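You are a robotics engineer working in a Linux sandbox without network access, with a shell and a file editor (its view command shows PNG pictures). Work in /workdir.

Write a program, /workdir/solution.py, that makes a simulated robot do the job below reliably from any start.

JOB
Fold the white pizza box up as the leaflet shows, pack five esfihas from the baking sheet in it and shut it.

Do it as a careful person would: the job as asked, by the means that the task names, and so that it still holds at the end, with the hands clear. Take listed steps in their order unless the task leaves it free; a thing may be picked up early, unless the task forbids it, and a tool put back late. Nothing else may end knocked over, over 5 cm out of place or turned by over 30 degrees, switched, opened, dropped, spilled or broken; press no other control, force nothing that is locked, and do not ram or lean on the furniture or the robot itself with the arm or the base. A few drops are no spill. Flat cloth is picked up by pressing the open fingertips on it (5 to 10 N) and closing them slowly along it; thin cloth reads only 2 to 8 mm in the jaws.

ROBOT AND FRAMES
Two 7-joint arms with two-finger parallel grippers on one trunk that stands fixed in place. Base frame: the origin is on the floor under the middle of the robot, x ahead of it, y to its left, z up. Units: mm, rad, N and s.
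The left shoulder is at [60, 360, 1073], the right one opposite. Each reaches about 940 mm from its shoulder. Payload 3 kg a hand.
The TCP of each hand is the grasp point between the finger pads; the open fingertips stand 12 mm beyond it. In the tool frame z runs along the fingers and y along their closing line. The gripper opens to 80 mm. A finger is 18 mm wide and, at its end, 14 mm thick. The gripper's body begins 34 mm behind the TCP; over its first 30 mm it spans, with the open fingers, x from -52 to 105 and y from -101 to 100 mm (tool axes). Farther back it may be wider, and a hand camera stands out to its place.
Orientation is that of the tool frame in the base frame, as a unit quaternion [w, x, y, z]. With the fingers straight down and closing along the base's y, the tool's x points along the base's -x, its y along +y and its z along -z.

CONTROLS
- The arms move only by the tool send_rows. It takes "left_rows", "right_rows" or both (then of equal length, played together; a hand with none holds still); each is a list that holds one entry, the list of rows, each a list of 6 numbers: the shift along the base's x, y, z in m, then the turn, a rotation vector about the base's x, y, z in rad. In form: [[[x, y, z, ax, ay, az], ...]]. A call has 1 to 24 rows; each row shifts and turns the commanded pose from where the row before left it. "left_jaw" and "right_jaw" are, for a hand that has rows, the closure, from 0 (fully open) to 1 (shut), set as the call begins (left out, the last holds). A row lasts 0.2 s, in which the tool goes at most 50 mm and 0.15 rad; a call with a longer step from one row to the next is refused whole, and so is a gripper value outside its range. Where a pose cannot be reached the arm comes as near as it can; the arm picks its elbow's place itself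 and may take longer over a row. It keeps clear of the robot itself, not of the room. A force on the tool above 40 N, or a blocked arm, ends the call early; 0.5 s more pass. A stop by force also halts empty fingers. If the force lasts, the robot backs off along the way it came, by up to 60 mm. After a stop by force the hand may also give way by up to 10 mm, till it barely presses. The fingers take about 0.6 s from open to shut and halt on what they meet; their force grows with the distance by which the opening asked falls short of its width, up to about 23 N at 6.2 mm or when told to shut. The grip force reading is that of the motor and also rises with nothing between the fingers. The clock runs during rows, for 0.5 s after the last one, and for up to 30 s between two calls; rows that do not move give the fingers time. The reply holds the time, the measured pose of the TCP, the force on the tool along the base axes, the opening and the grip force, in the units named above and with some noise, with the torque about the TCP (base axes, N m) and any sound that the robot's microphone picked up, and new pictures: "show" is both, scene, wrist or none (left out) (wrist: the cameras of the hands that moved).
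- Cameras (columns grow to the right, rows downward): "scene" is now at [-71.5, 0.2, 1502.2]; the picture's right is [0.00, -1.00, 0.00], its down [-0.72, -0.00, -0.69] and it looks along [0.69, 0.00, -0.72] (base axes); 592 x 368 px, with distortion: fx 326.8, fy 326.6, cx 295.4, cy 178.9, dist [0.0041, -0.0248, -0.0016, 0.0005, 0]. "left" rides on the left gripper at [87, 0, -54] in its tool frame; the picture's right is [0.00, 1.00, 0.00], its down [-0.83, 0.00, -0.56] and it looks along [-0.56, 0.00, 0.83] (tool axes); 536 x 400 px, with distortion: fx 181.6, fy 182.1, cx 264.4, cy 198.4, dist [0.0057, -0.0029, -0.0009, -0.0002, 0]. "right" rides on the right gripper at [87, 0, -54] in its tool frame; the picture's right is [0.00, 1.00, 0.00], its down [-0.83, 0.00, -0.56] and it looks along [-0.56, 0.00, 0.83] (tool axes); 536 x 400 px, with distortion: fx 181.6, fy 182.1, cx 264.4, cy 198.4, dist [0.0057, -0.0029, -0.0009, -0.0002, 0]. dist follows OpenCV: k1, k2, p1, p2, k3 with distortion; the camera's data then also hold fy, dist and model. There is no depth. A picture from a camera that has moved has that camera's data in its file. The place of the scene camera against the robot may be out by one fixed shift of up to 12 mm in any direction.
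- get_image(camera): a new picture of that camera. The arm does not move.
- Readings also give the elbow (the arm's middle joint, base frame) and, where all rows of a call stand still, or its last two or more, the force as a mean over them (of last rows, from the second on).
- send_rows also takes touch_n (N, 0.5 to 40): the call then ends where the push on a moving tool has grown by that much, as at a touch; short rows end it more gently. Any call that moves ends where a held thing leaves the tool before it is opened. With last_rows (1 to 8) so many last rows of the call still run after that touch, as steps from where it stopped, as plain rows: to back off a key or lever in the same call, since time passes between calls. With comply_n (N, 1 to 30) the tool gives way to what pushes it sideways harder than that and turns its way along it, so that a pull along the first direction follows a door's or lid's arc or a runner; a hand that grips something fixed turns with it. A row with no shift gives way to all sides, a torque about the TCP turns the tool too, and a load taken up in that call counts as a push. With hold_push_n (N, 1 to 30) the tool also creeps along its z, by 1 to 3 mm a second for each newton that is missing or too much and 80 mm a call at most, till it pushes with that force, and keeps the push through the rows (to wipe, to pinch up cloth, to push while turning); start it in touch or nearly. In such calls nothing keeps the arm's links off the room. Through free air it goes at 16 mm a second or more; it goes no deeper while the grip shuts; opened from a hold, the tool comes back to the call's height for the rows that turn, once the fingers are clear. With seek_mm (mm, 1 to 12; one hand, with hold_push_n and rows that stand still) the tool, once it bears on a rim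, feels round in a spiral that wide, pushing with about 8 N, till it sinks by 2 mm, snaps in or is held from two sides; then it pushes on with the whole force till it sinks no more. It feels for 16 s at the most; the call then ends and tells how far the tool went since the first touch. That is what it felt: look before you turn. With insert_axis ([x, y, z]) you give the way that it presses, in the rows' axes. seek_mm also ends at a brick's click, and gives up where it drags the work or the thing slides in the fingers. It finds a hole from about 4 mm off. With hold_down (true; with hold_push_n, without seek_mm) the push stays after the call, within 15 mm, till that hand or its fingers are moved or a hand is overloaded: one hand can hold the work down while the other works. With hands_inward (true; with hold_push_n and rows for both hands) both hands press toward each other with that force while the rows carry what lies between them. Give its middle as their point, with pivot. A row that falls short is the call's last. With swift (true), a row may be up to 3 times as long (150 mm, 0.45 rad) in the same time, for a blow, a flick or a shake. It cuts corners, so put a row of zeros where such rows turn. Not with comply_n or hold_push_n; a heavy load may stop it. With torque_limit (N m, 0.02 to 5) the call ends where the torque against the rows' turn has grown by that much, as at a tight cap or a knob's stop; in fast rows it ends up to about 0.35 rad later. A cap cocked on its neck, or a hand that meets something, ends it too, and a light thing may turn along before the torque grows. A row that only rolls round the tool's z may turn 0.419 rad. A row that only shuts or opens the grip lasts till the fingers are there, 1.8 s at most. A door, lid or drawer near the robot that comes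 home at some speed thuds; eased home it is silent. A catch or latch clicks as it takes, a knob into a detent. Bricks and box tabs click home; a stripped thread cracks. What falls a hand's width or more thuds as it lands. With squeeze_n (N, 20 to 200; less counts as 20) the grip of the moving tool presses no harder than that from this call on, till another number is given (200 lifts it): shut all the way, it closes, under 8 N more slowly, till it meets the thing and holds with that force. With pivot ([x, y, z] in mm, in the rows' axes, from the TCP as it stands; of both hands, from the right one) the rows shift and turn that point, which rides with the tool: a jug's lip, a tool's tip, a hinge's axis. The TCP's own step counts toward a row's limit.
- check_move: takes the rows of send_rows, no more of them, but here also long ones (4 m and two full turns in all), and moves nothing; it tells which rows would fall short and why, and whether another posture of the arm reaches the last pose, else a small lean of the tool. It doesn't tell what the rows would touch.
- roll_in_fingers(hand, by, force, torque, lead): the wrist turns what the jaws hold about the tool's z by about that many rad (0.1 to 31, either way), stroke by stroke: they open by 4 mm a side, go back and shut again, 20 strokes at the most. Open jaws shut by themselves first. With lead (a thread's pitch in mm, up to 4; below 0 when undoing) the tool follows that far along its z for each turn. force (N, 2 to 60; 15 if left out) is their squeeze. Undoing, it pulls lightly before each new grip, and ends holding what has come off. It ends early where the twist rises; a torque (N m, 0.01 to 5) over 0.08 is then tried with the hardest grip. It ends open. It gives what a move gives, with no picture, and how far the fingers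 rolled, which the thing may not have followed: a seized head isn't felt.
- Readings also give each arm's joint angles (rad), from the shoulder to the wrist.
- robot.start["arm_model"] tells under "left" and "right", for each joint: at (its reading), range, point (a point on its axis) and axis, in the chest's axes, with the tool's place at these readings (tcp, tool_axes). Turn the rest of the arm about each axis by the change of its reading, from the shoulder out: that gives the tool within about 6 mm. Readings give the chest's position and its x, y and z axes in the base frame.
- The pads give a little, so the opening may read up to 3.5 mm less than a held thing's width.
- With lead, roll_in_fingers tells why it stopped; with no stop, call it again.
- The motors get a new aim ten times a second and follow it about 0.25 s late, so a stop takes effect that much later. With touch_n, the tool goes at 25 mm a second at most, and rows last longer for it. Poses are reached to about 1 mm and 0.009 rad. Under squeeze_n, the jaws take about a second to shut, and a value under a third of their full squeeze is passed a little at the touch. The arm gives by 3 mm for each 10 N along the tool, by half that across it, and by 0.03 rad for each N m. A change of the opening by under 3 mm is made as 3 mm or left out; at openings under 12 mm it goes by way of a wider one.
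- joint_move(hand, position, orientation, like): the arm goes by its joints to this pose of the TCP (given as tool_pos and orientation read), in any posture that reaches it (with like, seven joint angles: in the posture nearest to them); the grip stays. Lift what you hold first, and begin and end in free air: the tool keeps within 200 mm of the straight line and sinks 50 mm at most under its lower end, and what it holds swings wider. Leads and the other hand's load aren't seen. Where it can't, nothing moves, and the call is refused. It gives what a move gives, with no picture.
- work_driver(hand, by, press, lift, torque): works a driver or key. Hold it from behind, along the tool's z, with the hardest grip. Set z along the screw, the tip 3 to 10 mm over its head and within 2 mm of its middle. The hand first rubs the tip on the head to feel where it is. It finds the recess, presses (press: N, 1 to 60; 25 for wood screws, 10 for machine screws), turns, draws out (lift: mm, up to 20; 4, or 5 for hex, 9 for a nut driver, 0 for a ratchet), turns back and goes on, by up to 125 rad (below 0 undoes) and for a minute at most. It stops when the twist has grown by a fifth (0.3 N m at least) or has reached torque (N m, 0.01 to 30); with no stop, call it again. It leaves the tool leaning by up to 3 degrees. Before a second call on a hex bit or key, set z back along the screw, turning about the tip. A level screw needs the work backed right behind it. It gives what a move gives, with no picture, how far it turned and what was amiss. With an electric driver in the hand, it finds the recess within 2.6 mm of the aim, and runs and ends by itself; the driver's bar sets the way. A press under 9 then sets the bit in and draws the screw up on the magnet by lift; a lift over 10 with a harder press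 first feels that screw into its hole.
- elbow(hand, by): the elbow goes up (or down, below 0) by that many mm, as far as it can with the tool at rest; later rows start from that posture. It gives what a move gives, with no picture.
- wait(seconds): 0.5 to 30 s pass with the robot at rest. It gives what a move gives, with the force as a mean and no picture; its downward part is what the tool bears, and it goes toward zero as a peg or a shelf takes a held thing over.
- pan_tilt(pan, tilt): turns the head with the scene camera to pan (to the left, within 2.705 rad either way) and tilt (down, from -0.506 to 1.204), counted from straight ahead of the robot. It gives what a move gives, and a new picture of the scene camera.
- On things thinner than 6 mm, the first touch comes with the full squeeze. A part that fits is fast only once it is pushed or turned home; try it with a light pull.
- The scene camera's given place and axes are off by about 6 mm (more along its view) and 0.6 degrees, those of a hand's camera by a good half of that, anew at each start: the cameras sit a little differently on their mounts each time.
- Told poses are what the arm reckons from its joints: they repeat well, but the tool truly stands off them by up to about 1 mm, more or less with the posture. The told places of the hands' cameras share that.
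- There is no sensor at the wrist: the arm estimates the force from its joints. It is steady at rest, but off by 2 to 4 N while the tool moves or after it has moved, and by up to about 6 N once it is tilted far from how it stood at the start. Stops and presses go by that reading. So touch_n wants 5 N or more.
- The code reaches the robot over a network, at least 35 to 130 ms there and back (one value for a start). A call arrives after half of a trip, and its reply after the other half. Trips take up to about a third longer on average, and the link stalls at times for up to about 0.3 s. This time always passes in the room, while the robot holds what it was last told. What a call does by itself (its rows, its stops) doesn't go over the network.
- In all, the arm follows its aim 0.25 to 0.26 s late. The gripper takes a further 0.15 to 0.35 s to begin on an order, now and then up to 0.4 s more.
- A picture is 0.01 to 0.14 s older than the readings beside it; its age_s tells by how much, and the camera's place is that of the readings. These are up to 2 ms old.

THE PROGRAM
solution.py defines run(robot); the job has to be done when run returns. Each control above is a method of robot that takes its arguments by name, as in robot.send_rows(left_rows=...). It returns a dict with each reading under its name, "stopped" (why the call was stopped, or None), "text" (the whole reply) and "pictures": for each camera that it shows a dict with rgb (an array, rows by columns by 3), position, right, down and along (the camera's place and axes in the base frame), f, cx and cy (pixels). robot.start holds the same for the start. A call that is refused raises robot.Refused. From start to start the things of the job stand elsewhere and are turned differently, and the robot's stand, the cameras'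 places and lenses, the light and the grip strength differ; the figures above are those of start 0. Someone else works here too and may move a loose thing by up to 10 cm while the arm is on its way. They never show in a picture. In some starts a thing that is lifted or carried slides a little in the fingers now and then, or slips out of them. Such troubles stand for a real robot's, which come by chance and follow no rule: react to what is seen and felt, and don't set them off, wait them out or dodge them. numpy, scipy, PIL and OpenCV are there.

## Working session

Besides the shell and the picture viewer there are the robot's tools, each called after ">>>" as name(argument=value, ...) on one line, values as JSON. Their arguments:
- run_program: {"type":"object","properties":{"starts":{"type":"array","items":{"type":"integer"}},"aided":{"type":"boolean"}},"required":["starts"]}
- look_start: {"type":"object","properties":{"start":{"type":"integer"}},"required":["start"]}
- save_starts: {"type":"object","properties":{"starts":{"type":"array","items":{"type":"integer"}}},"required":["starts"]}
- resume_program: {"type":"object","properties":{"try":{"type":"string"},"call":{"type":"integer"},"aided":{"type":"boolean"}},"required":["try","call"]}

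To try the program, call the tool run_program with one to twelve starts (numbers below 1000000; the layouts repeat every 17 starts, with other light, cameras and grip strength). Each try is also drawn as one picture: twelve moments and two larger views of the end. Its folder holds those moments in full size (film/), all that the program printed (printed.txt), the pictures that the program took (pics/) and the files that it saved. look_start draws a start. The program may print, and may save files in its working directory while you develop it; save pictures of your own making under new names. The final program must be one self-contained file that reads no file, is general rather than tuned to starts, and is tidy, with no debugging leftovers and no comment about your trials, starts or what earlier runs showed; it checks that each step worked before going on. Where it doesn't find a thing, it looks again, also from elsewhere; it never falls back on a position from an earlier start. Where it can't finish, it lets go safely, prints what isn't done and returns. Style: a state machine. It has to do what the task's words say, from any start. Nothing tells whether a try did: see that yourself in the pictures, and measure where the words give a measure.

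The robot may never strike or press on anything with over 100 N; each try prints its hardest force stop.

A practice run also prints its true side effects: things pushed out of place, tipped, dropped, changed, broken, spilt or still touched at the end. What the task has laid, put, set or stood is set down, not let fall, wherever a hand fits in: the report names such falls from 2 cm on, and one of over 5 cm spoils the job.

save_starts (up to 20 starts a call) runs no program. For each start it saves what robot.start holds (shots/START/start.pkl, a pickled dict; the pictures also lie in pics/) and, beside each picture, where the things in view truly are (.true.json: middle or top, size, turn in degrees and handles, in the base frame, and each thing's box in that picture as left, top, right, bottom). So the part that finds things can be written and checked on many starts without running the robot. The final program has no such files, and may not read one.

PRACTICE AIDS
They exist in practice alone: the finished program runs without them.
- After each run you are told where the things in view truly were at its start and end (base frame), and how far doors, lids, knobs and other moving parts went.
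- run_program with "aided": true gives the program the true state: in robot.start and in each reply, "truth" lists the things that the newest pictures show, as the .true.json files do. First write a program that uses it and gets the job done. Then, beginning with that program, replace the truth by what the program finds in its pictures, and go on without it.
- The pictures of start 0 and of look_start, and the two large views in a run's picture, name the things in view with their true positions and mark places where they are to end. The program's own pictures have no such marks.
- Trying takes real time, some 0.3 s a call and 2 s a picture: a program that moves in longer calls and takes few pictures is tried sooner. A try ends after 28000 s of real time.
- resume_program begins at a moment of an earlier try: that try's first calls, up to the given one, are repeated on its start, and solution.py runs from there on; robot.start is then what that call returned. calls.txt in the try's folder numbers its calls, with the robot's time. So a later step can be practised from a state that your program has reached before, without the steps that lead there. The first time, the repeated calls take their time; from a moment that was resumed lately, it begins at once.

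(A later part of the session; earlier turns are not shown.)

```bash
cd /workdir && cat src/d_arms.py src/z_dev.py
```

```text
# ---------------------------------------------------------------------------------------------
# The arms

FINGER, FULL_GAP = 13.3, 80
SHOULDER = {LEFT: vec(60, 360, 1073), RIGHT: vec(60, -360, 1073)}
MID_HEADING = {LEFT: 126, RIGHT: 248}


class Setback(Exception):
    """A step did not go as planned."""


class Arms:
    """Moves the hands through poses of their TCPs, and takes pictures."""

    def __init__(self, robot):
        self.robot, self.readings, self.mounts = robot, dict(robot.start), Counter()
        self.aim = {hand: self.pose(hand) for hand in SHOULDER}
        self.clicks = 0

    def pose(self, hand):
        w, x, y, z = self.readings[hand + '_orientation']
        return Frame(self.readings[hand + '_tool_pos'], Rotation.from_quat([x, y, z, w]).as_matrix())

    def fingertips(self, hand):
        return self.pose(hand).world((0, 0, 12))

    def force(self, hand):
        return vec(*self.readings[hand + '_ft_force'])

    def gap(self, hand):
        return self.readings[hand + '_finger_gap']

    def squeeze(self, hand):
        return self.readings[hand + '_gripper_force']

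    def sync(self, *hands):
        """Takes the measured pose for the commanded one; true only of a hand in free air."""
        for hand in hands:
            self.aim[hand] = self.pose(hand)

    def send(self, rows, gaps, options):
        """One call of send_rows. Tells whether it ran to its end."""
        arguments = {hand + '_rows': [rows[hand]] for hand in rows}
        arguments.update({hand + '_jaw': 1 - gap / FULL_GAP
                          for hand, gap in gaps.items() if gap is not None})
        try:
            reply = self.robot.send_rows(**arguments, **options)
        except self.robot.Refused as refusal:
            raise Setback(f'a move was refused: {refusal}')
        self.readings.update(reply)
        self.clicks += sum(line.count('click') for line in reply['text'].split('\n')
                           if line.startswith('heard'))
        if reply['stopped']:
            self.sync(*rows)
            if 'touch_n' not in options:
                raise Setback(f'a move was stopped: {reply["stopped"]}')
        return not reply['stopped']

    def move(self, ways, gaps=None, step=45, twist=8, **options):
        """Leads each hand through its poses, by at most `step` mm and `twist` degrees a row."""
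        rows = {hand: [] for hand in ways}
        for poses in zip(*ways.values()):
            legs = {hand: (pose.origin - self.aim[hand].origin,
                           rotation_vector(pose.axes @ self.aim[hand].axes.T))
                    for hand, pose in zip(ways, poses)}
            count = max(1, *[int(np.ceil(max(np.linalg.norm(shift) / step,
                                             np.degrees(np.linalg.norm(swing)) / twist)))
                             for shift, swing in legs.values()])
            for hand, (shift, swing) in legs.items():
                rows[hand] += [(np.r_[shift / 1000, swing] / count).tolist()] * count
            self.aim.update(zip(ways, poses))
        for first in range(0, len(next(iter(rows.values()))), 24):
            if not self.send({hand: rows[hand][first:first + 24] for hand in rows}, gaps or {}, options):
                return False
        for hand in ways:
            pose, aim = self.pose(hand), self.aim[hand]
            if (np.linalg.norm(pose.origin - aim.origin) > 15
                    or np.linalg.norm(rotation_vector(pose.axes @ aim.axes.T)) > 0.12):
                self.sync(*ways)
                raise Setback(f'the {hand} hand fell short of its aim')
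        return True

    def go(self, hand, *poses, gap=None, **options):
        return self.move({hand: poses}, {hand: gap}, **options)

    def shift(self, hand, shift, **options):
        return self.go(hand, self.aim[hand].shifted(shift), **options)

    def withdraw(self, hand, distance):
        self.shift(hand, -distance * self.aim[hand].axes[:, 2])
        self.sync(hand)

    def stay(self, hand, rows, gap=None, **options):
        self.send({hand: [[0] * 6] * rows}, {hand: gap}, options)

    def shut(self, hand):
        self.stay(hand, 5, gap=0)

    def open(self, hand, gap):
        self.stay(hand, 4, gap=gap)
        self.sync(hand)

    def way_to(self, hand, pose, height):
        """Poses that lead there at that height or more, the wrist turning the way that it can."""
        start, end = (frame.shifted(Z * max(height - frame.origin[2], 0))
                      for frame in (self.aim[hand], pose))
        headings = []
        for frame in (start, end):
            matrix = frame.axes @ hand_down(MID_HEADING[hand]).T
            headings.append(np.degrees(np.arctan2(matrix[1, 0] - matrix[0, 1],
                                                  matrix[0, 0] + matrix[1, 1])))
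        middle = start.towards(end, 0.5)
        if abs(headings[1] - headings[0]) > 120:
            middle.axes = hand_down(MID_HEADING[hand] + np.mean(headings))
        return [start, middle, end, pose]

    def travel(self, goals, height, gaps=None):
        """Takes hands to their goals through free air."""
        self.sync(*goals)
        self.move({hand: self.way_to(hand, pose, height) for hand, pose in goals.items()}, gaps)
        self.sync(*goals)

    def blockers(self, camera):
        """Balls (middle, radius) that fill the parts of the robot which may hide things."""
        rods = []
        for hand in SHOULDER:
            at, half = self.pose(hand).world, self.gap(hand) / 2
            rods += [(at((0, side * (half + 7), 3)), at((0, side * (half + 14), -34)), 15)
                     for side in (1, -1)]
            rods.append((at((0, -80, -66)), at((0, 80, -66)), 46))
            if hand != camera:
                wrist, elbow = at((0, 0, -215)), vec(*self.readings[hand + '_elbow'])
                rods += [(at((0, 0, -100)), wrist, 60), (at((40, 0, -70)), at((90, 0, -60)), 28),
                         (wrist, elbow, 85), (elbow, SHOULDER[hand], 85)]
        return [(ball, radius) for start, end, radius in rods
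                for ball in np.linspace(start, end, int(1.5 * np.linalg.norm(end - start) / radius) + 2)]

    def views(self, *cameras):
        return [View(camera, self.robot.get_image(camera=camera)['pictures'][camera], self.mounts,
                     self.blockers(camera)) for camera in cameras]


# ======== development harness ========
import pickle,time,traceback
np.set_printoptions(precision=1,suppress=True,linewidth=200)
TN={'left side':'near side','right side':'far side','left front ear':'near front ear','right front ear':'far front ear','left back ear':'near back ear','right back ear':'far back ear','left lid wing':'near wing','right lid wing':'far wing','lid flap':'flap'}
SH={'near side':'NS','far side':'FS','near front ear':'NFE','far front ear':'FFE','near back ear':'NBE','far back ear':'FBE','front wall':'FW','wall top':'WT','inner wall':'IW','back wall':'BW','lid':'LID','near wing':'NW','far wing':'FWg','flap':'FL'}
class Spy:
    def __init__(s,robot):
        s.robot=robot; s.Refused=robot.Refused; s.n=0; s.T={}; s.fresh=set(); s.last={}; s.f=open('log.txt','w'); s.E=[]; s.job=None
        s.start=dict(robot.start); s.truth(s.start)
        if RESUME: s.start.update(s.wait(seconds=0.5))
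    def log(s,*a): print(*a,file=s.f); s.f.flush()
    def truth(s,r):
        if not r.get('truth'): return
        s.E=[t for t in r['truth'] if t['name']=='esfiha'] or s.E
        for t in r['truth']:
            k=t['name'].replace('white pizza box','').strip() or 'box'; k=TN.get(k,k); s.T[k]=t; s.fresh.add(k)
    def changes(s):
        o=[]
        for k,t in s.T.items():
            if 'now' in t and abs(t['now']-s.last.get(k,0))>1.5: o.append('%s=%.0f'%(SH.get(k,k),t['now'])); s.last[k]=t['now']
        for k in ('box','baking sheet'):
            if k in s.T:
                t=s.T[k]; v=vec(*t['centre'],t['yaw'],t['tilt'])
                if np.abs(v-s.last.get(k,0)).max()>1.5: o.append(k+' %d %d %d y%d t%d'%tuple(v)); s.last[k]=v
        return ' '.join(o)
    def __getattr__(s,name):
        def call(**k):
            r=getattr(s.robot,name)(**k); s.n+=name!='get_image' or 1; s.truth(r)
            if name=='send_rows':
                import sys
                fr=sys._getframe(); st=[]
                while fr:
                    if fr.f_locals.get('self') is s.job and fr.f_code.co_name not in('run','wrap'): st.append('%s:%d'%(fr.f_code.co_name,fr.f_lineno))
                    fr=fr.f_back
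                b=s.job.frame; o=[]
                for h in (LEFT,RIGHT):
                    if h+'_rows' in k:
                        q=r[h+'_orientation']; p=Frame(r[h+'_tool_pos'],Rotation.from_quat([*q[1:],q[0]]).as_matrix())
                        o.append('%s%s F%s g%.1f/%.0f'%(h[0].upper(),np.rint(b.local(p.world((0,0,12)))).astype(int),np.rint(vec(*r[h+'_ft_force'])@b.axes).astype(int),r[h+'_finger_gap'],r[h+'_gripper_force']))
                s.log(' ',s.n,st[0] if st else '',*o,'|',s.changes(),*[l for l in r['text'].split('\n') if l.startswith('heard')],(r['stopped'] or '')[:110],r['text'].split('time_s')[0].strip()[:200] if 'short' in r['text'] else '')
            return r
        return call
    def dump(s,tag,views,prior,extra=None):
        pickle.dump(dict(tag=tag,views=[(v.name,{**v.picture,'rgb':cv2.imencode('.png',v.rgb)[1]},v.blockers) for v in views],mounts=dict(views[0].mounts),prior=prior,box=dict(s.job.box),T=dict(s.T),fresh=set(s.fresh),E=s.E,extra=extra),open('look_%03d.pkl'%s.n,'wb'))
def run(robot):
    spy=Spy(robot); job=spy.job=Job(spy); first='survey'
    if RESUME:
        d=pickle.loads(RESUME); first=d.pop('state'); job.arms.mounts.update(d.pop('mounts')); job.arms.aim={h:Frame(*f) for h,f in d.pop('aim').items()}
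        job.__dict__.update({k:Frame(*v[1:]) if isinstance(v,tuple) and v[:1]==('F',) else v for k,v in d.items()})
    look=job.look
    def wrap(*a,**k):
        prior=dict(job.box); spy.fresh=set(); t0=time.process_time()
        try: return look(*a,**k)
        finally:
            t=spy.T.get('box'); b=job.box; o=''
            if t: o='err %s'%vec(b['x']-t['centre'][0],b['y']-t['centre'][1],b['z']+1.3-t['centre'][2],wrapped(b['yaw']-t['yaw']))+('' if 'box' in spy.fresh else '(stale)')
            spy.log('LOOK',spy.n,o,'agr %.2f n%d %.0fs'%(agreement(b,job.views),len(job.views),time.process_time()-t0),*['%s %.0f/%.0f%s'%(SH[n],b[n],spy.T[n]['now'],'' if n in spy.fresh else '?') for n in CREASES if n in spy.T and (n in a or abs(b[n]-spy.T[n]['now'])>6)],spy.changes())
            spy.dump(a,job.views,prior,k)
    job.look=wrap
    pick=job.pick_esfiha
    def wrap2(m,o):
        r=pick(m,o); t=min(spy.E,key=lambda t:np.linalg.norm(t['centre']-r[0])); spy.log('PICK',r[0],r[1],'rough err',(m-t['centre'])[:2],'err',r[0]-t['centre']+9*Z,'squeeze',job.arms.squeeze(RIGHT)); return r
    job.pick_esfiha=wrap2
    lib=job.look_in_box
    def wrap3():
        r=lib(); spy.log('INBOX',*[job.frame.local(p)[:2] for p in r],'true',*[np.rint(job.frame.local(t['centre'])) for t in spy.E if abs(job.frame.local(t['centre'])[1])<110]); return r
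    job.look_in_box=wrap3
    def stated(name,fn):
        def wrap():
            spy.log('STATE',name,'at call',spy.n,'t=%.0f'%job.arms.readings['time_s'],'table %.1f'%job.table,'edge',None if job.edge is None else vec(job.edge.origin[0],job.edge.yaw),'sheet',None if job.sheet is None else vec(*job.sheet.origin[:2],job.sheet.yaw),'clock',time.strftime('%M:%S'))
            d={k:('F',v.origin,v.axes) if isinstance(v,Frame) else v for k,v in job.__dict__.items() if k not in('arms','views','first_look') and not callable(v)}
            pickle.dump({**d,'state':name,'mounts':dict(job.arms.mounts),'aim':{h:(f.origin,f.axes) for h,f in job.arms.aim.items()}},open('state_%03d.pkl'%spy.n,'wb'))
            if name==STOP: raise KeyboardInterrupt
            try:
                nxt=fn()
                if name=='calibrate': spy.dump('cal',job.views,dict(job.box)); spy.log('MOUNTS',*[vec(*[job.arms.mounts[c,i] for i in range(6)]) for c in('scene',LEFT,RIGHT)])
                return nxt
            except Setback as e:
                spy.log('SETBACK',name,e); print('SETBACK',name,spy.n,str(e)[:100]); raise
        return wrap
    for name in STATES: setattr(job,name,stated(name,getattr(job,name)))
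    try: job.run(first)
    except (Setback,KeyboardInterrupt): pass
    except Exception: print(traceback.format_exc()[-700:])
    spy.log('END',spy.n,spy.changes())
STATES='survey overhang calibrate near_side far_side far_ears near_ears front_wall roll_over lock_tabs back_wall wings flap iron_wings pack shut_lid'.split()
```

```bash
cd /workdir && sed -n 1,330p src/e_job.py
```

```text
# ---------------------------------------------------------------------------------------------
# Poses of the hands on the box

SIGN = {RIGHT: -1, LEFT: 1}
SIDE = {RIGHT: 'near', LEFT: 'far'}
AXIS = CARD / 2


def side_grip(box, hand, angle, depth):
    """A hand on its side wall, which stands at that angle; the fingertips `depth` from the crease."""
    sign = SIGN[hand]
    return box.tip((sign * (HALF_X + depth * cosd(angle)), 0, AXIS + depth * sind(angle)),
                   hand_down(90 * sign, sign * (90 - angle)))


def side_finger(box, hand, inward, up):
    """Shut fingers outside their side wall, their inner edge so far in and up from the crease."""
    sign = SIGN[hand]
    return box.tip((sign * (HALF_X + 9 - inward), -35, AXIS + up), hand_down(90 - 90 * sign))


def front_grip(box, height=15):
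    """The right hand astride the double front wall."""
    return box.tip((-57, -98.3, height), hand_down(180))


def pitched(box, angle):
    return box.turned((0, -103, 0), X, angle)


def behind(radius, angle):
    """A point at that distance and elevation from the back wall's crease."""
    return vec(0, HALF_Y + radius * cosd(angle), AXIS + radius * sind(angle))


def backhand(box, point):
    """The open left hand, leaning back, with the back of its front finger at the point."""
    return box.tip(point, hand_down(180, lean_y=48), (0, -FULL_GAP / 2 - FINGER, 12))


def flap_grip(box, lid_angle, angle, back=0):
    """The left hand on the flap, with the lid at one elevation and the flap at another."""
    point = behind(WALL + LID_LENGTH, lid_angle) + (14 + back) * vec(0, cosd(angle), sind(angle))
    return box.tip(point, hand_down(180, lean_y=90 - angle))


def wing_grip(lid, sign, angle, back=0):
    """The left hand on a wing that stands at that angle; `lid` is the frame of the flat blank's lid."""
    out = vec(sign * cosd(angle), 0, sind(angle))
    z_axis, x_axis = -cosd(20) * out - sind(20) * Y, cosd(20) * Y - sind(20) * out
    return lid.tip(vec(sign * LID_HALF, 253, AXIS) + 14 * out - back * z_axis,
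                   np.c_[x_axis, np.cross(z_axis, x_axis), z_axis])


def shoehorn(box, y, z, lean):
    """The right hand before the box, the foremost corner of its fingertips at y, the lowest at z."""
    return box.tip((0, y - 6 * cosd(lean) - 3 + 3 * sind(lean), z + 6 * sind(lean) + 3 - 3 * cosd(lean)),
                   hand_down(270, lean_y=-lean))


def astride_lid(box, lean):
    """The open left hand with one finger behind the back wall and the other on the lid."""
    return box.tip((0, 104, 28), hand_down(180, lean_y=lean), (0, FULL_GAP / 2, 12))


# ---------------------------------------------------------------------------------------------
# The job

ESFIHAS = 5
USUAL_TABLE = 740
BLANK = edge_points([(-138, -151), (-91, -191), (91, -191), (138, -151), (138, 367), (-138, 367)], 10)[0]
TRAY = edge_points([(-115, -135), (115, -135), (115, 110), (-115, 110)], 10)[0]
MOUNT_DOUBTS = {(camera, i): size * (6 if i < 3 else 0.6) for i in range(6)
                for camera, size in (('scene', 1), (LEFT, 0.55), (RIGHT, 0.55))}
SPOTS = [(44, 46), (-44, 46), (0, 2), (44, -42), (-44, -42)]


class Job:
    """A state machine: each state does one step, checks it, and returns the next state."""

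    def __init__(self, robot):
        self.arms = Arms(robot)
        self.box = {'x': 650, 'y': 200, 'z': USUAL_TABLE, 'yaw': 0, 'pitch': 0, 'roll': 0,
                    **dict.fromkeys(CREASES, 0)}
        self.table = USUAL_TABLE
        self.edge = self.sheet = self.first_look = None
        self.calibrated, self.packed = False, 0
        self.holder, self.pressing = None, False
        self.grip_width = 2 * ESFIHA_RADIUS - 1.5

    def run(self, state='survey'):
        while state != 'done':
            state = getattr(self, state)()

    # ----- Seeing

    @property
    def frame(self):
        return Frame.level(self.box['x'], self.box['y'], self.table, self.box['yaw'])

    def expect(self, frame=None, angles=None):
        """Notes where the box and its panels ought to be by now."""
        if frame is not None:
            self.box.update(x=frame.origin[0], y=frame.origin[1], z=frame.origin[2], yaw=frame.yaw,
                            pitch=0, roll=0)
        self.box.update(angles or {})

    def look(self, *creases, doubts=PLACE):
        """Finds the box anew, and measures those creases. Tells how far off it was expected."""
        views = self.arms.views(LEFT, RIGHT)
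        doubts = {**{name: 6 for name in CREASES if self.box[name] > 3}, **doubts}
        box = search_box(self.box, views, 16, 5, doubts)
        if agreement(box, views) < 0.5:
            views += self.arms.views('scene')
            box = max(box, search_box(self.box, views, 130, 40, doubts),
                      key=lambda fit: merit(fit, views))
        for name in creases:
            box = scan_crease(box, views, name, np.arange(0, 125, 4))
        if creases:
            box = fit_box(box, views, {**dict.fromkeys(creases, 6), **doubts}, reach=2.5)
        before, self.box, self.views = self.frame, box, views
        if agreement(box, views) < 0.4:
            raise Setback('the box is not seen where it should be')
        return np.linalg.norm(self.frame.world(TRAY) - before.world(TRAY), axis=1).max()

    def require(self, name, low, high=125):
        if not low <= self.box[name] <= high:
            raise Setback(f'the {name} stands at {self.box[name]:.0f} degrees')

    def hover(self, hand, point, heading, lean_x=0, lean_y=0, gap=FULL_GAP):
        """Takes a free hand to a place over the box from which its camera can look on."""
        self.arms.travel({hand: self.frame.tip(point, hand_down(heading, lean_x, lean_y))},
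                         self.table + point[2], {hand: gap})

    def find_esfihas(self, views, box):
        x = self.edge.origin[0]
        return find_esfihas(views, box, self.table + SHEET_FLOOR,
                            np.arange(x - 12, x + 480, 3.0), np.arange(-480, 480, 3.0))

    def map_table(self, views, box):
        """Finds the table's edge and the baking sheet. Tells whether the esfihas were seen."""
        self.edge = find_table_edge(views, box, self.table)
        esfihas = self.find_esfihas(views, box)
        if len(esfihas) >= 3:
            self.sheet = find_sheet(views, self.table, np.median(esfihas, axis=0))
        return len(esfihas) >= ESFIHAS

    def free_place(self, x, yaw, outline, lowest, start=None):
        """The place at that x, from y = lowest on, to which the box can go without meeting the sheet."""
        def room(frame):
            return beyond(frame.world(outline), self.sheet, SHEET_HALF).min()

        for y in np.arange(lowest, lowest + 200, 5):
            goal = Frame.level(x, y, self.table, yaw + self.edge.yaw)
            way = [start.towards(goal, share) for share in np.linspace(0.1, 1, 10)] if start else []
            if room(goal) >= 18 and all(room(frame) >= min(18, room(start) - 1) for frame in way):
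                break
        return goal

    def from_edge(self, distance):
        return self.edge.world((distance, 220 - self.edge.origin[1], 0))[0]

    # ----- Holding

    def take_side(self, hand, y, height):
        """Grips a side wall that has been folded up, and draws it upright."""
        box, sign, upright = self.frame, SIGN[hand], hand_down(90 * SIGN[hand])
        self.arms.travel({hand: box.tip((112 * sign, y, 90), upright)}, self.table + 100, {hand: 52})
        self.arms.go(hand, box.tip((112 * sign, y, height + 6.5), upright))
        self.arms.go(hand, box.tip((HALF_X * sign, y, height), upright))
        self.close_on(hand, 1.5, 7)

    def close_on(self, hand, thinnest, thickest):
        self.arms.shut(hand)
        self.check_grip(hand, thinnest, thickest)

    def check_grip(self, hand, thinnest=1.5, thickest=7):
        if not thinnest <= self.arms.gap(hand) <= thickest:
            raise Setback(f'the {hand} hand does not hold the card')

    def press(self, hand):
        """The hand presses the box on the table by the wall that it grips, and goes on doing so."""
        self.arms.shift(hand, -3 * Z, step=4)
        self.arms.stay(hand, 6, hold_push_n=20, hold_down=True)
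        self.holder, self.pressing = hand, True

    def ease(self):
        """Ends the holding hand's press."""
        if self.pressing:
            self.arms.shift(self.holder, 12 * Z)
            self.arms.sync(self.holder)
            self.pressing = False

    def let_go(self, hand):
        if hand == self.holder:
            if self.pressing:
                self.arms.shift(hand, 8 * Z)
            self.holder, self.pressing = None, False
        self.arms.open(hand, 40)
        self.arms.withdraw(hand, 65)

    def hold_near(self):
        if self.holder != RIGHT:
            self.take_side(RIGHT, 0, 18)
            self.holder = RIGHT

    def hold_far(self):
        if self.holder != LEFT:
            other = self.holder
            self.take_side(LEFT, 55, 5.5)
            self.press(LEFT)
            if other:
                self.let_go(other)
            self.expect(angles={'far side': 88})

    def hold_front(self):
        if self.holder != RIGHT:
            self.arms.travel({RIGHT: front_grip(self.frame, 75)}, self.table + 90, {RIGHT: 40})
            self.arms.go(RIGHT, front_grip(self.frame), step=20)
            self.close_on(RIGHT, 6, 12)
            other, self.holder = self.holder, RIGHT
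            if other:
                self.holder = other
                self.let_go(other)
                self.holder = RIGHT

    def slide_to(self, goal):
        """Slides the tray there by its front wall, and holds it down."""
        self.hold_front()
        self.ease()
        way = [self.frame.towards(goal, share).shifted(2 * Z) for share in (0, 0.33, 0.66, 1)]
        self.arms.go(RIGHT, *[front_grip(frame) for frame in way], front_grip(goal), step=20)
        self.check_grip(RIGHT, 6, 12)
        self.press(RIGHT)
        self.expect(goal)

    # ----- States

    def survey(self):
        """Finds the blank, the table's edge and the esfihas."""
        for dx, dy in ((0, 0), (-60, 120), (60, -100)):
            self.arms.travel({hand: Frame((550 + dx, y + dy, self.table + 320), hand_down(180, 12))
                              for hand, y in ((LEFT, 300), (RIGHT, -120))}, self.table + 250,
                             dict.fromkeys(SHOULDER, FULL_GAP))
            views = self.arms.views('scene', LEFT, RIGHT)
            box = search_box(self.box, views[:1], 270, 90, PLACE)
            box = fit_box(box, views, {**PLACE, **MOUNT_DOUBTS}, reach=8)
            if agreement(box, views) > 0.45:
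                self.box = box
                if self.map_table(views, box):
                    self.first_look = views, dict(box)
                    return 'overhang'
            self.arms.mounts.clear()
        raise Setback('the blank and the esfihas were not all found')

    def overhang(self):
        """Drags the blank till its near side juts out over the table's edge."""
        box = self.frame
        goal = self.free_place(self.from_edge(90), 0, BLANK, 220, box)
        off = goal.local(box.origin)
        if (self.calibrated and -14 < off[0] < 7 and -12 < off[1] < 30
                and abs(wrapped(box.yaw - goal.yaw)) < 8):
            return 'near_side'
        spots = {RIGHT: (-45, -75, 0), LEFT: (-35, 230, 0)}
        if np.linalg.norm((box.world(spots[RIGHT]) - SHOULDER[RIGHT])[:2]) > 830:
            spots, goal = {LEFT: (-35, 70, 0)}, Frame(box.towards(goal, 0.6).origin, box.axes)

        def fingertip(hand, frame, z):
            place = Frame(frame.world(spots[hand]), np.eye(3))
            return place.tip(z * Z, hand_down(180, lean_y=20 * SIGN[hand]), (0, FINGER * SIGN[hand], 12))

        self.arms.travel({hand: fingertip(hand, box, 110) for hand in spots}, self.table + 130,
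                         dict.fromkeys(spots, 0))
        if self.look() > 25:
            return 'overhang'
        box, first = self.frame, next(iter(spots))
        self.arms.move({hand: [fingertip(hand, box, 22)] for hand in spots})
        self.arms.sync(*spots)
        unloaded = self.arms.force(first)[2]
        if self.arms.go(first, fingertip(first, box, -15), step=4, touch_n=6):
            raise Setback('the table was not felt')
        for _ in range(3):
            self.arms.shift(first, -Z * np.clip((12 + unloaded - self.arms.force(first)[2]) / 3, -2, 4))
            if self.arms.force(first)[2] - unloaded > 9:
                break
        depth = self.arms.aim[first].world((0, FINGER * SIGN[first], 12))[2] - self.table
        felt = self.arms.pose(first).world((0, FINGER * SIGN[first], 12))[2] - CARD + 0.5
        self.arms.move({hand: [fingertip(hand, box, depth)] for hand in spots}, step=6)
        way = [box.towards(goal, share) for share in np.linspace(0.25, 1.08, 4)]
        self.arms.move({hand: [fingertip(hand, frame, depth) for frame in way] for hand in spots}, step=8)
        self.arms.move({hand: [fingertip(hand, way[-1], z) for z in (20, 110)] for hand in spots})
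        self.table = felt
        self.expect(Frame.level(*goal.origin[:2], felt, goal.yaw))
        return 'calibrate'

    def calibrate(self):
        """Looks at the flat blank from several sides, to learn how the cameras sit on their mounts."""
        views = []
        for swing in (0, 180, 90)[2 * self.calibrated:]:
            box = Frame(self.frame.origin, np.eye(3))
            x = 50 * cosd(swing)
            self.arms.travel({LEFT: box.tip((x, 190, 210), hand_down(180 - swing, 0, 10)),
                              RIGHT: box.tip((x, -110, 190), hand_down(180 + swing, 0, -10))},
                             self.table + 150, dict.fromkeys(SHOULDER, FULL_GAP))
            self.look()
            views += self.views[:2]
        if not self.calibrated:
            views += self.arms.views('scene')
            self.box = fit_box(self.box, views, {**PLACE, **MOUNT_DOUBTS}, reach=6)
            self.views = views
            if agreement(self.box, views) < 0.55:
                raise Setback('the pictures of the blank do not agree')
            self.map_table(*self.first_look)
            self.calibrated = True
        return 'overhang'

    def near_side(self):
        """Step 2, first half: grips the side that juts out and folds it up."""
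        arms = self.arms
        arms.go(RIGHT, side_grip(self.frame, RIGHT, 60, 112), side_grip(self.frame, RIGHT, 35, 67), gap=72)
        arms.sync(RIGHT)
        if self.look() > 8:
            arms.go(RIGHT, side_grip(self.frame, RIGHT, 70, 170))
            return 'overhang'
        arms.go(RIGHT, side_grip(self.frame, RIGHT, 35, 12), step=25)
        self.close_on(RIGHT, 1.5, 7)
        self.holder = RIGHT
        back = self.frame.sub((40, 0, 0))
        arms.go(RIGHT, *[side_grip(back.shifted(3 * Z), RIGHT, angle, 17)
```

```bash
cd /workdir && sed -n 331,800p src/e_job.py
```

```text
                         for angle in (50, 80, 100, 118, 90, 58)], step=20, twist=7)
        self.check_grip(RIGHT)
        self.expect(back, {'near side': 58})
        return 'far_side'

    def far_side(self):
        """Step 2, second half: lifts the blank by its near side so that the far one can be gripped."""
        arms = self.arms
        self.hold_near()
        work = self.free_place(self.from_edge(130), 45, BLANK, 220)
        lifted, air = self.frame.shifted(80 * Z), work.shifted(80 * Z)
        arms.travel({LEFT: side_grip(air.sub((50, 0, 0)), LEFT, 75, 130)}, self.table + 220, {LEFT: FULL_GAP})
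        arms.go(RIGHT, side_grip(self.frame.shifted(3 * Z), RIGHT, 58, 17),
                side_grip(self.frame.shifted(25 * Z), RIGHT, 44, 17),
                *[side_grip(lifted.towards(air, share), RIGHT, angle, 17)
                  for share, angle in ((0, 38), (0.25, 34), (0.5, 30), (0.75, 30), (1, 30))], step=25)
        self.check_grip(RIGHT)
        self.expect(air, {'near side': 30})
        self.look(doubts={**PLACE, 'z': 10, 'pitch': 4, 'roll': 5, 'back wall': 3})
        held = BOX.frames(self.box)['base']
        arms.go(LEFT, side_grip(held.sub((50, 0, 0)), LEFT, 42, 12))
        arms.go(LEFT, side_grip(held, LEFT, 42, 12), step=25)
        self.close_on(LEFT, 1.5, 7)
        stages = ((60, 50), (30, 65), (3, 80), (3, 100), (3, 120), (3, 90), (1, 62))
        below = self.frame
        arms.move({LEFT: [side_grip(below.shifted(z * Z), LEFT, angle, 15) for z, angle in stages],
                   RIGHT: [side_grip(work.shifted(z * Z), RIGHT, 30 + (80 - z) / 3, 17) for z, _ in stages]},
                  step=20, twist=7)
        self.let_go(LEFT)
        self.expect(below, {'near side': 56, 'far side': 60, 'back wall': 0})
        self.hover(LEFT, (40, 0, 170), 0)
        self.look('far side')
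        self.require('far side', 35)
        return 'far_ears'

    def fold_ear(self, hand, end):
        """Sweeps the back (end = 1) or front (-1) ear of the hand's side in with shut fingers."""
        sign, angle = SIGN[hand], self.box[SIDE[hand] + ' side']
        crease = self.frame.sub((sign * HALF_X, end * 98.3, AXIS), turn(Y, sign * (90 - np.clip(angle - 4, 58, 70))))

        def finger(swept, off=0, up=0):
            along, normal = vec(-sign * sind(swept), end * cosd(swept), 0), vec(sign * cosd(swept), end * sind(swept), 0)
            width = AXIS + off + 9 * abs(normal[0]) + FINGER * abs(normal[1])
            return crease.tip(33 * along + width * normal + (18 + up) * Z, hand_down(90 - 90 * sign))

        self.arms.travel({hand: finger(0, 12, 55)}, self.table + 80, {hand: 0})
        self.arms.go(hand, finger(0, 12, 9))
        self.arms.go(hand, *[finger(swept, 0, 5 * (swept < 40)) for swept in np.linspace(15, 169, 7)], step=15)
        self.arms.go(hand, finger(144), finger(144, 0, 55), step=25)
        self.expect(angles={f'{SIDE[hand]} {"back" if end > 0 else "front"} ear': 85})

    def far_ears(self):
        """Step 3, first half."""
        self.hold_near()
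        for end in (1, -1):
            self.fold_ear(LEFT, end)
        self.hover(LEFT, (40, 0, 170), 45)
        self.look('far side', 'far front ear', 'far back ear')
        self.require('far front ear', 65)
        self.require('far back ear', 65)
        return 'near_ears'

    def near_ears(self):
        """Step 3, second half. The near side is first bent further, so that it stands up by itself."""
        arms = self.arms
        self.hold_far()
        self.hover(RIGHT, (-70, -40, 150), 180, lean_x=-10)
        self.look('near side')
        box = self.frame

        def finger(angle):
            return side_finger(box, RIGHT, -33 * cosd(angle) - AXIS * sind(angle), 33 * sind(angle) - AXIS * cosd(angle))

        arms.go(RIGHT, side_finger(box, RIGHT, -40, 75), side_finger(box, RIGHT, -40, 22), gap=0)
        arms.sync(RIGHT)
        unloaded = arms.force(RIGHT)[2]
        arms.go(RIGHT, side_finger(box, RIGHT, -26, 22), side_finger(box, RIGHT, -12, 28),
                *[finger(angle) for angle in (90, 105, 120, 135, 142)], step=10)
        for _ in range(4):
            push = arms.force(RIGHT)[2] - unloaded
            if push > 13:
                break
            arms.shift(RIGHT, -Z * min(3.5, (17 - push) / 2.8))
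        arms.go(RIGHT, finger(115), finger(95), side_finger(box, RIGHT, -18, 36),
                side_finger(box, RIGHT, -18, 80), step=20)
        self.expect(angles={'near side': 74})
        for end in (1, -1):
            self.fold_ear(RIGHT, end)
        arms.go(RIGHT, *[side_finger(box, RIGHT, inward, up) for inward, up in
                         ((-32, 80), (-32, 26), (-1, 28), (-25, 28), (-25, 80))], step=20)
        self.hover(RIGHT, (-60, -50, 150), 180, lean_x=-10)
        self.look('near side', 'near front ear', 'near back ear')
        self.require('near side', 60)
        self.require('near front ear', 65)
        self.require('near back ear', 65)
        return 'front_wall'

    def front_wall(self):
        """Step 4: lifts the box to get a finger under the front wall's end, and raises that."""
        arms = self.arms
        self.hold_far()
        box = self.frame

        def finger(y, z, lean):
            return box.tip((-10, y, z), hand_down(180, -10, -lean), (0, -FULL_GAP / 2, 12))

        def under(angle, inset, lean):
            radius = 86.4 - inset
            return finger(-HALF_Y - radius * cosd(angle) - 4 * sind(angle),
                          radius * sind(angle) + AXIS - 4 * cosd(angle), lean)

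        arms.travel({RIGHT: finger(-215, 70, 35)}, self.table + 90, {RIGHT: FULL_GAP})
        home = arms.pose(LEFT)
        self.ease()
        arms.go(LEFT, home.shifted(42 * Z - 5 * box.axes[:, 0]), step=15)
        self.check_grip(LEFT)
        arms.go(RIGHT, finger(-215, 12, 35), finger(-181, 11, 35), step=25)
        arms.go(LEFT, home.shifted(Z), step=15)
        self.press(LEFT)
        arms.go(RIGHT, *[under(angle, 9, 35) for angle in (20, 30, 40)], step=10)
        arms.go(RIGHT, under(55, 12, 30), under(70, 14, 20), under(80, 14, 15), step=15)
        arms.go(RIGHT, under(55, 12, 20), finger(-185, 45, 10), finger(-195, 100, 0), step=25)
        self.expect(angles={'front wall': 38})
        self.hover(RIGHT, (-60, -110, 150), 150, lean_x=-10)
        self.look('front wall')
        self.require('front wall', 22)
        return 'roll_over'

    def roll_over(self):
        """Step 5: one finger rolls the wall's top over while the other keeps the near side upright."""
        arms, gap = self.arms, 45
        self.hold_far()
        box = self.frame

        def sweeping(y, z, tilt, side_x):
            return box.tip((side_x + gap * cosd(tilt) * cosd(20), y, z), hand_down(70) @ turn(X, -tilt), (9, gap / 2, 12))

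        def swivelling(heading, tilt, y, z):
            return box.tip((-58, y, z), hand_down(heading) @ turn(X, -tilt), (0, gap / 2, 12))

        arms.travel({RIGHT: sweeping(-200, 100, 20, -113)}, self.table + 110, {RIGHT: gap})
        arms.go(RIGHT, *[sweeping(y, z, tilt, -113) for y, z, tilt in
                         ((-200, 40, 20), (-172, 42, 20), (-155, 54, 25), (-135, 61, 32), (-107, 63, 35))], step=15)
        arms.go(RIGHT, sweeping(-103, 62, 35, -96), step=8)
        for y, z, tilt in ((-91, 62, 35), (-83, 59.5, 33), (-75, 55, 29), (-68, 48.5, 22), (-64, 40.5, 15)):
            arms.go(RIGHT, sweeping(y, z, tilt, -96), step=6)
            if np.linalg.norm(arms.force(RIGHT)) > 30:
                raise Setback('the wall top does not roll over')
        arms.go(RIGHT, *[swivelling(*stage) for stage in
                         ((70, 4, -72.5, 40), (70, -7, -72.5, 41.5), (105, -7, -72, 41.5),
                          (145, -7, -69, 41.5), (180, -7, -66, 41), (180, 0, -65, 40))], step=8, twist=7)
        return 'lock_tabs'

    def lock_tabs(self):
        """Step 6: pinches the inner wall to the front wall and rocks it till the tabs drop in."""
        arms, box = self.arms, self.frame
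        arms.clicks = 0

        def astride(gap, z, tilt):
            return box.tip((-56, -103.5 + gap / 2, z), hand_down(180) @ turn(X, -tilt))

        def height():
            return arms.fingertips(RIGHT)[2] - self.table

        for gap, z, tilt in ((39, 34, 0), (36, 22, -2), (33, 11, -4), (29, 8, -6), (29, 12, -6)):
            arms.go(RIGHT, astride(gap, z, tilt), gap=gap, step=4)
        arms.go(RIGHT, astride(23, 13, -6), gap=0, step=1)
        for _ in range(6):
            arms.go(RIGHT, astride(max(9.4, arms.gap(RIGHT) - 5), height() + 1.5, 6), step=2, twist=3.5)
            gap, z = arms.gap(RIGHT), height()
            arms.go(RIGHT, astride(gap + 2, z, -10), step=2, twist=4.5)
            if gap < 11.5:
                break
        arms.go(RIGHT, astride(13, z - 5, -12), astride(9.4, z - 8, 0), astride(9.4, z - 1, 0), step=2, twist=4.5)
        self.let_go(RIGHT)
        self.expect(angles={'front wall': 89, 'wall top': 82, 'inner wall': 98, 'near side': 88,
                            'near front ear': 90, 'far front ear': 90})
        self.hover(RIGHT, (-60, -60, 140), 180, lean_x=-10)
        self.look('front wall')
        self.require('front wall', 80, 100)
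        return 'back_wall'

    def home_place(self, yaw=0, beyond=0):
        return self.free_place(max(560, self.from_edge(125)) + beyond, yaw, TRAY, 200)

    def raise_back_wall(self, length):
        """Tips the tray to get a finger under the lid's end, then pushes the back wall past upright."""
        arms, box = self.arms, self.frame
        back, up = vec(0, cosd(42), sind(42)), vec(0, -sind(42), cosd(42))

        def lid_end(tilt, angle):
            return box.local(pitched(box, tilt).world(behind(length, angle)))

        arms.travel({LEFT: backhand(box, lid_end(25, -4) + 40 * back - 25 * up)}, self.table + 200, {LEFT: FULL_GAP})
        self.ease()
        arms.go(RIGHT, front_grip(pitched(box, 25)), twist=4.5)
        arms.go(LEFT, backhand(box, lid_end(25, -4) - 25 * back - 25 * up), step=25)
        stages = ((19, 6), (13, 16), (6, 27), (0, 37))
        arms.move({RIGHT: [front_grip(pitched(box, tilt)) for tilt, _ in stages],
                   LEFT: [backhand(box, lid_end(*stage) - 25 * back) for stage in stages]}, step=20, twist=4.5)
        self.press(RIGHT)
        reach = length - 26
        arms.go(LEFT, *[backhand(box, behind(*stage)) for stage in
                        ((reach, 50), (reach, 65), (reach, 80), (reach, 93), (170, 93), (115, 94))], step=30)
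        arms.go(LEFT, backhand(box, behind(112, 102)), backhand(box, behind(110, 109)), step=10)
        arms.go(LEFT, *[backhand(box, behind(*stage)) for stage in
                        ((115, 98), (reach, 95), (reach, 80), (reach, 65), (reach, 48), (300, 42))], step=35)
        self.expect(angles={'back wall': 31, 'lid': 9})
        self.watch_lid()
        self.look('back wall', 'lid')
        self.require('back wall', 18, 60)

    def watch_lid(self):
        self.hover(LEFT, (30, 190, 290), 150, lean_y=10)

    def back_wall(self):
        """Step 7."""
        self.hold_front()
        self.watch_lid()
        self.slide_to(self.home_place())
        self.look()
        self.raise_back_wall(263)
        return 'wings'

    def wings(self):
        """Step 8: grips each wing from the side and twists it in."""
        arms = self.arms
        for side, sign, place in (('far', 1, self.home_place(30)), ('near', -1, self.home_place(-15, 40))):
            if self.box[side + ' wing'] > 40:
                continue
            self.slide_to(place)
            self.watch_lid()
            self.look('back wall', 'lid')
            lid = BOX.frames(self.box)['lid']
            arms.travel({LEFT: wing_grip(lid, sign, 80, 130)}, self.table + 250, {LEFT: 76})
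            arms.go(LEFT, wing_grip(lid, sign, 35, 60))
            arms.go(LEFT, wing_grip(lid, sign, 35), step=25)
            self.close_on(LEFT, 1.5, 7)
            arms.go(LEFT, *[wing_grip(lid, sign, angle) for angle in (60, 85, 105, 119, 95, 66)])
            arms.open(LEFT, 40)
            arms.go(LEFT, wing_grip(lid, sign, 66, 70), wing_grip(lid, sign, 85, 130))
            self.expect(angles={side + ' wing': 59})
            self.watch_lid()
        self.slide_to(self.home_place())
        self.watch_lid()
        self.look('back wall', 'lid', 'far wing', 'near wing')
        self.require('far wing', 40)
        self.require('near wing', 40)
        return 'flap'

    def flap(self):
        """Step 8: twists the flap in. It has to stay springy, for that keeps the lid shut."""
        arms, box = self.arms, self.frame
        rise = self.box['back wall'] + 0.82 * self.box['lid']
        arms.travel({LEFT: flap_grip(box, rise, rise, 70)}, self.table + 260, {LEFT: FULL_GAP})
        arms.go(LEFT, flap_grip(box, rise, rise), step=25)
        self.close_on(LEFT, 1.5, 7)
        arms.go(LEFT, *[flap_grip(box, *stage) for stage in
                        ((rise, rise + 30), (45, 110), (40, 135), (35, 155), (48, 112))], step=30)
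        self.let_go(LEFT)
        self.expect(angles={'flap': 59})
        self.watch_lid()
        self.look('back wall', 'lid', 'flap')
        self.require('flap', 42, 80)
        return 'iron_wings'

    def iron_wings(self):
        """Step 8: presses the lid on the table with one finger and lays each wing flat with the other."""
        arms = self.arms
        for side, sign in (('far', 1), ('near', -1)):
            if self.box[side + ' wing'] > 80:
                continue
            box, rise = self.frame, self.box['back wall'] + self.box['lid']

            def finger(gap, lean, z, share=0, x=-62):
                crease = box.sub(behind(WALL + 100, rise * share) + vec(sign * LID_HALF, 0, AXIS),
                                 turn(X, 0.4 * rise * share) @ turn(Z, 90 - 90 * sign))
                return crease.tip((x, 0, z), hand_down(180 + 90 * sign, -lean), (0, sign * (gap / 2 + FINGER), 12))

            arms.travel({LEFT: finger(80, 10, 70, 1, -50)}, self.table + 130 + 3 * rise, {LEFT: FULL_GAP})
            arms.go(LEFT, *[finger(80, 10, 8, share, -50) for share in (1, 0.7, 0.35)], finger(80, 10, 3, 0, -50), step=25)
            arms.go(LEFT, finger(70, 10, 3), gap=70, step=8)
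            unloaded = arms.force(LEFT)[2]
            arms.go(LEFT, finger(70, 10, -5), step=4)
            z = -5 - np.clip((19 + unloaded - arms.force(LEFT)[2]) / 2.7, -3, 5)
            for gap, lean in ((58, 13), (46, 18), (34, 24), (24, 24), (16, 20)):
                arms.go(LEFT, finger(gap, lean, z), gap=gap, step=20)
            arms.go(LEFT, finger(16, 6, z + 2), twist=6)
            arms.go(LEFT, finger(16, 6, 10), finger(16, 6, 80), step=20)
            self.expect(angles={side + ' wing': 92, 'back wall': 0, 'lid': 0})
            self.hover(LEFT, (20, 220, 190), 180)
            self.look('back wall', side + ' wing')
            self.require(side + ' wing', 78)
        self.raise_back_wall(233)
        return 'pack'

    def finger_room(self, middle, heading, others):
        """How far the open fingers about an esfiha stay from others, the sheet's rim and the walls."""
        across = ESFIHA_RADIUS + 5 + np.linspace(0, FINGER, 4)
        fingers = Frame.level(*middle, heading).world(grid_of([-9, 0, 9], np.r_[across, -across], [0]))
        return min(np.abs(beyond(fingers, self.sheet, SHEET_HALF) + 2).min() - 3,
                   np.abs(beyond(fingers, self.frame, (HALF_X, HALF_Y))).min() - 6,
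                   *[np.linalg.norm((fingers - other)[:, :2], axis=1).min() - ESFIHA_RADIUS
                     for other in others])

    def grip_heading(self, middle, others):
        """The hand's heading that leaves its fingers room and keeps its body clear of the rest."""
        if beyond(middle, self.frame, (HALF_X, HALF_Y)) < 0:
            return max(self.frame.yaw + np.arange(195, 346, 15), key=lambda heading: min(
                self.finger_room(middle, heading, others), 12) - abs(heading - 260) / 100)
        far_end = self.sheet.world(edge_points(rectangle(*SHEET_HALF), 10)[0])[:, 0].max()

        def worth(heading):
            body = Frame.level(*middle, heading).world([(-40, 100, 0), (-40, -100, 0), (105, 0, 0)])
            return (min(self.finger_room(middle, heading, others), 8) - abs(heading - 215) / 50
                    - max(body[:, 0].max() - far_end, 0) / 8)

        return max(np.arange(120, 301, 10), key=worth)

    def over(self, middle, heading, height):
        """The right hand with its fingertips about an esfiha there, lifted by that height."""
        return Frame(middle, np.eye(3)).tip((height + 2.5) * Z, hand_down(heading))

    def pick_esfiha(self, middle, others):
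        """Grips the esfiha that was seen there, gently. Returns its place and the hand's heading."""
        arms, heading = self.arms, self.grip_heading(middle, others)
        arms.travel({RIGHT: self.over(middle, heading, 75)}, self.table + 90, {RIGHT: FULL_GAP})
        view, = arms.views(RIGHT)
        seen = find_esfihas([view], self.box, middle[2], around(middle[0], 60, 2), around(middle[1], 60, 2))
        seen = [place for place in seen if np.linalg.norm(place - middle) < 15]
        if not seen:
            raise Setback('the esfiha is no longer where it was')
        middle = centre_esfiha(view, seen[0])
        arms.go(RIGHT, self.over(middle, heading, 45), gap=2 * ESFIHA_RADIUS + 10)
        arms.go(RIGHT, self.over(middle, heading, 0), step=15)
        for _ in range(6):
            arms.stay(RIGHT, 5, gap=self.grip_width)
            if 3 <= arms.squeeze(RIGHT) <= 6.3:
                return middle, heading
            self.grip_width += np.clip((arms.squeeze(RIGHT) - 4.6) / 3.7, -1.1, 1.1)
            arms.stay(RIGHT, 3, gap=self.grip_width + 6)
        self.grip_width = 2 * ESFIHA_RADIUS - 1.5
        raise Setback('the esfiha was not gripped')

    def carry_esfiha(self, middle, heading, spot, others):
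        """Carries the gripped esfiha low over the wall and sets it down."""
        arms, turned = self.arms, self.grip_heading(spot, others)
        clear = WALL + 10
        outside = beyond(middle, self.frame, (HALF_X, HALF_Y))
        share = np.clip((outside - 70) / np.linalg.norm(spot - middle), 0, 1)
        way = [self.over(middle, heading, 28)] + [
            self.over(middle + part * (spot - middle), heading + part * (turned - heading), height)
            for part, height in ((0.7 * share, 28), (share, clear), (0.5 + share / 2, clear), (1, clear))]
        arms.go(RIGHT, *way, step=25)
        if arms.squeeze(RIGHT) < 1.5:
            raise Setback('the esfiha slipped from the fingers')
        arms.go(RIGHT, self.over(spot, turned, 0.5), step=12)
        arms.open(RIGHT, 2 * ESFIHA_RADIUS + 7)
        arms.withdraw(RIGHT, 70)

    def look_in_box(self):
        """The esfihas that lie in the box."""
        self.hover(RIGHT, (-10, -30, 150), 240)
        self.look()
        x, y = self.frame.origin[:2]
        seen = find_esfihas(self.views[1:2], self.box, self.table + CARD, around(x, 150, 2.5), around(y, 150, 2.5))
        return [centre_esfiha(self.views[1], place) for place in seen
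                if beyond(place, self.frame, (HALF_X, HALF_Y)) < -15]

    def look_at_sheet(self):
        """The esfihas that lie outside the box."""
        views, middle = [], self.sheet.origin
        for shift in (vec(-10, 0, 0), vec(-60, 110, 50), vec(20, -110, 50)):
            place = vec(np.clip(middle[0], 520, 660), middle[1], self.table + 220) + shift
            self.arms.travel({RIGHT: Frame(place, hand_down(180, 8))}, self.table + 150, {RIGHT: FULL_GAP})
            views += self.arms.views(RIGHT)
            seen = [place for place in self.find_esfihas(views, self.box)
                    if beyond(place, self.frame, (HALF_X, HALF_Y)) > 15]
            if len(seen) + self.packed >= ESFIHAS:
                break
        return views, seen

    def pack(self):
        """Sets one more esfiha in the box, or finds that all are in it."""
        if self.holder:
            self.slide_to(self.free_place(self.from_edge(112), 0, TRAY, 150))
            self.let_go(RIGHT)
            self.hover(LEFT, (30, 250, 300), 120, lean_y=10)
        inside = self.look_in_box()
        self.packed = len(inside)
        if self.packed >= ESFIHAS:
            return 'shut_lid'
        spots = [self.frame.world((x, y, CARD)) for x, y in SPOTS]
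        free = [spot for spot in spots if all(np.linalg.norm(spot - place) > 14 for place in inside)]
        astray = [place for place in inside if all(np.linalg.norm(spot - place) > 14 for spot in spots)]
        if astray:
            middle = astray[0]
            inside = others = [place for place in inside if place is not middle]
            spot = min(free, key=lambda spot: np.linalg.norm(spot - middle))
        else:
            views, seen = self.look_at_sheet()
            if not seen:
                raise Setback('no more esfihas are to be seen')
            if len(seen) >= 2:
                self.sheet = find_sheet(views, self.table, self.sheet.origin)
            middle = max(seen, key=lambda place: place[1])
            others, spot = [place for place in seen if place is not middle], free[0]
            if beyond(middle, self.sheet, SHEET_HALF) > 0:
                middle[2] = self.table
        self.carry_esfiha(*self.pick_esfiha(middle, others), spot, inside)
        return 'pack'

    def shut_lid(self):
        """Step 9: the left hand brings the lid over, the right one stops the tray and tucks the flap in."""
        arms, box = self.arms, self.frame
        if self.holder:
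            self.let_go(self.holder)
        arms.travel({RIGHT: shoehorn(box, -130, 40, 20)}, self.table + 85, {RIGHT: 72})
        arms.go(RIGHT, shoehorn(box, -104, 26, 20), step=15)
        arms.travel({LEFT: backhand(box, behind(290, 36))}, self.table + 260, {LEFT: FULL_GAP})
        arms.go(LEFT, backhand(box, behind(270, 27)))
        arms.go(LEFT, *[backhand(box, behind(*stage)) for stage in
                        ((207, 27), (207, 50), (207, 65), (207, 80), (207, 93), (170, 93), (115, 94),
                         (112, 102), (110, 108))], step=30)
        arms.go(LEFT, astride_lid(box, 50), astride_lid(box, 41), step=10)
        arms.go(RIGHT, shoehorn(box, -140, 47, 15))
        arms.go(LEFT, astride_lid(box, 23.5), twist=4)
        arms.go(RIGHT, shoehorn(box, -86, 47, 15), step=8)
        for lean, y in ((19, -86), (14, -89)):
            arms.move({LEFT: [astride_lid(box, lean)], RIGHT: [shoehorn(box, y, 47, 15)]}, twist=2.3)
        arms.go(RIGHT, shoehorn(box, -125, 49, 15), step=10)
        arms.go(LEFT, astride_lid(box, 8), twist=2.3)
        arms.shift(LEFT, box.axes @ vec(0, 10, 10), step=5)
        arms.shift(LEFT, box.axes @ vec(0, 60, 130))
        self.expect(angles={'back wall': 90, 'lid': 91, 'flap': 89})
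        self.hover(RIGHT, (-40, -170, 120), 250, lean_y=-15)
        self.look('lid')
        return 'done'


def run(robot):
    Job(robot).run()
```

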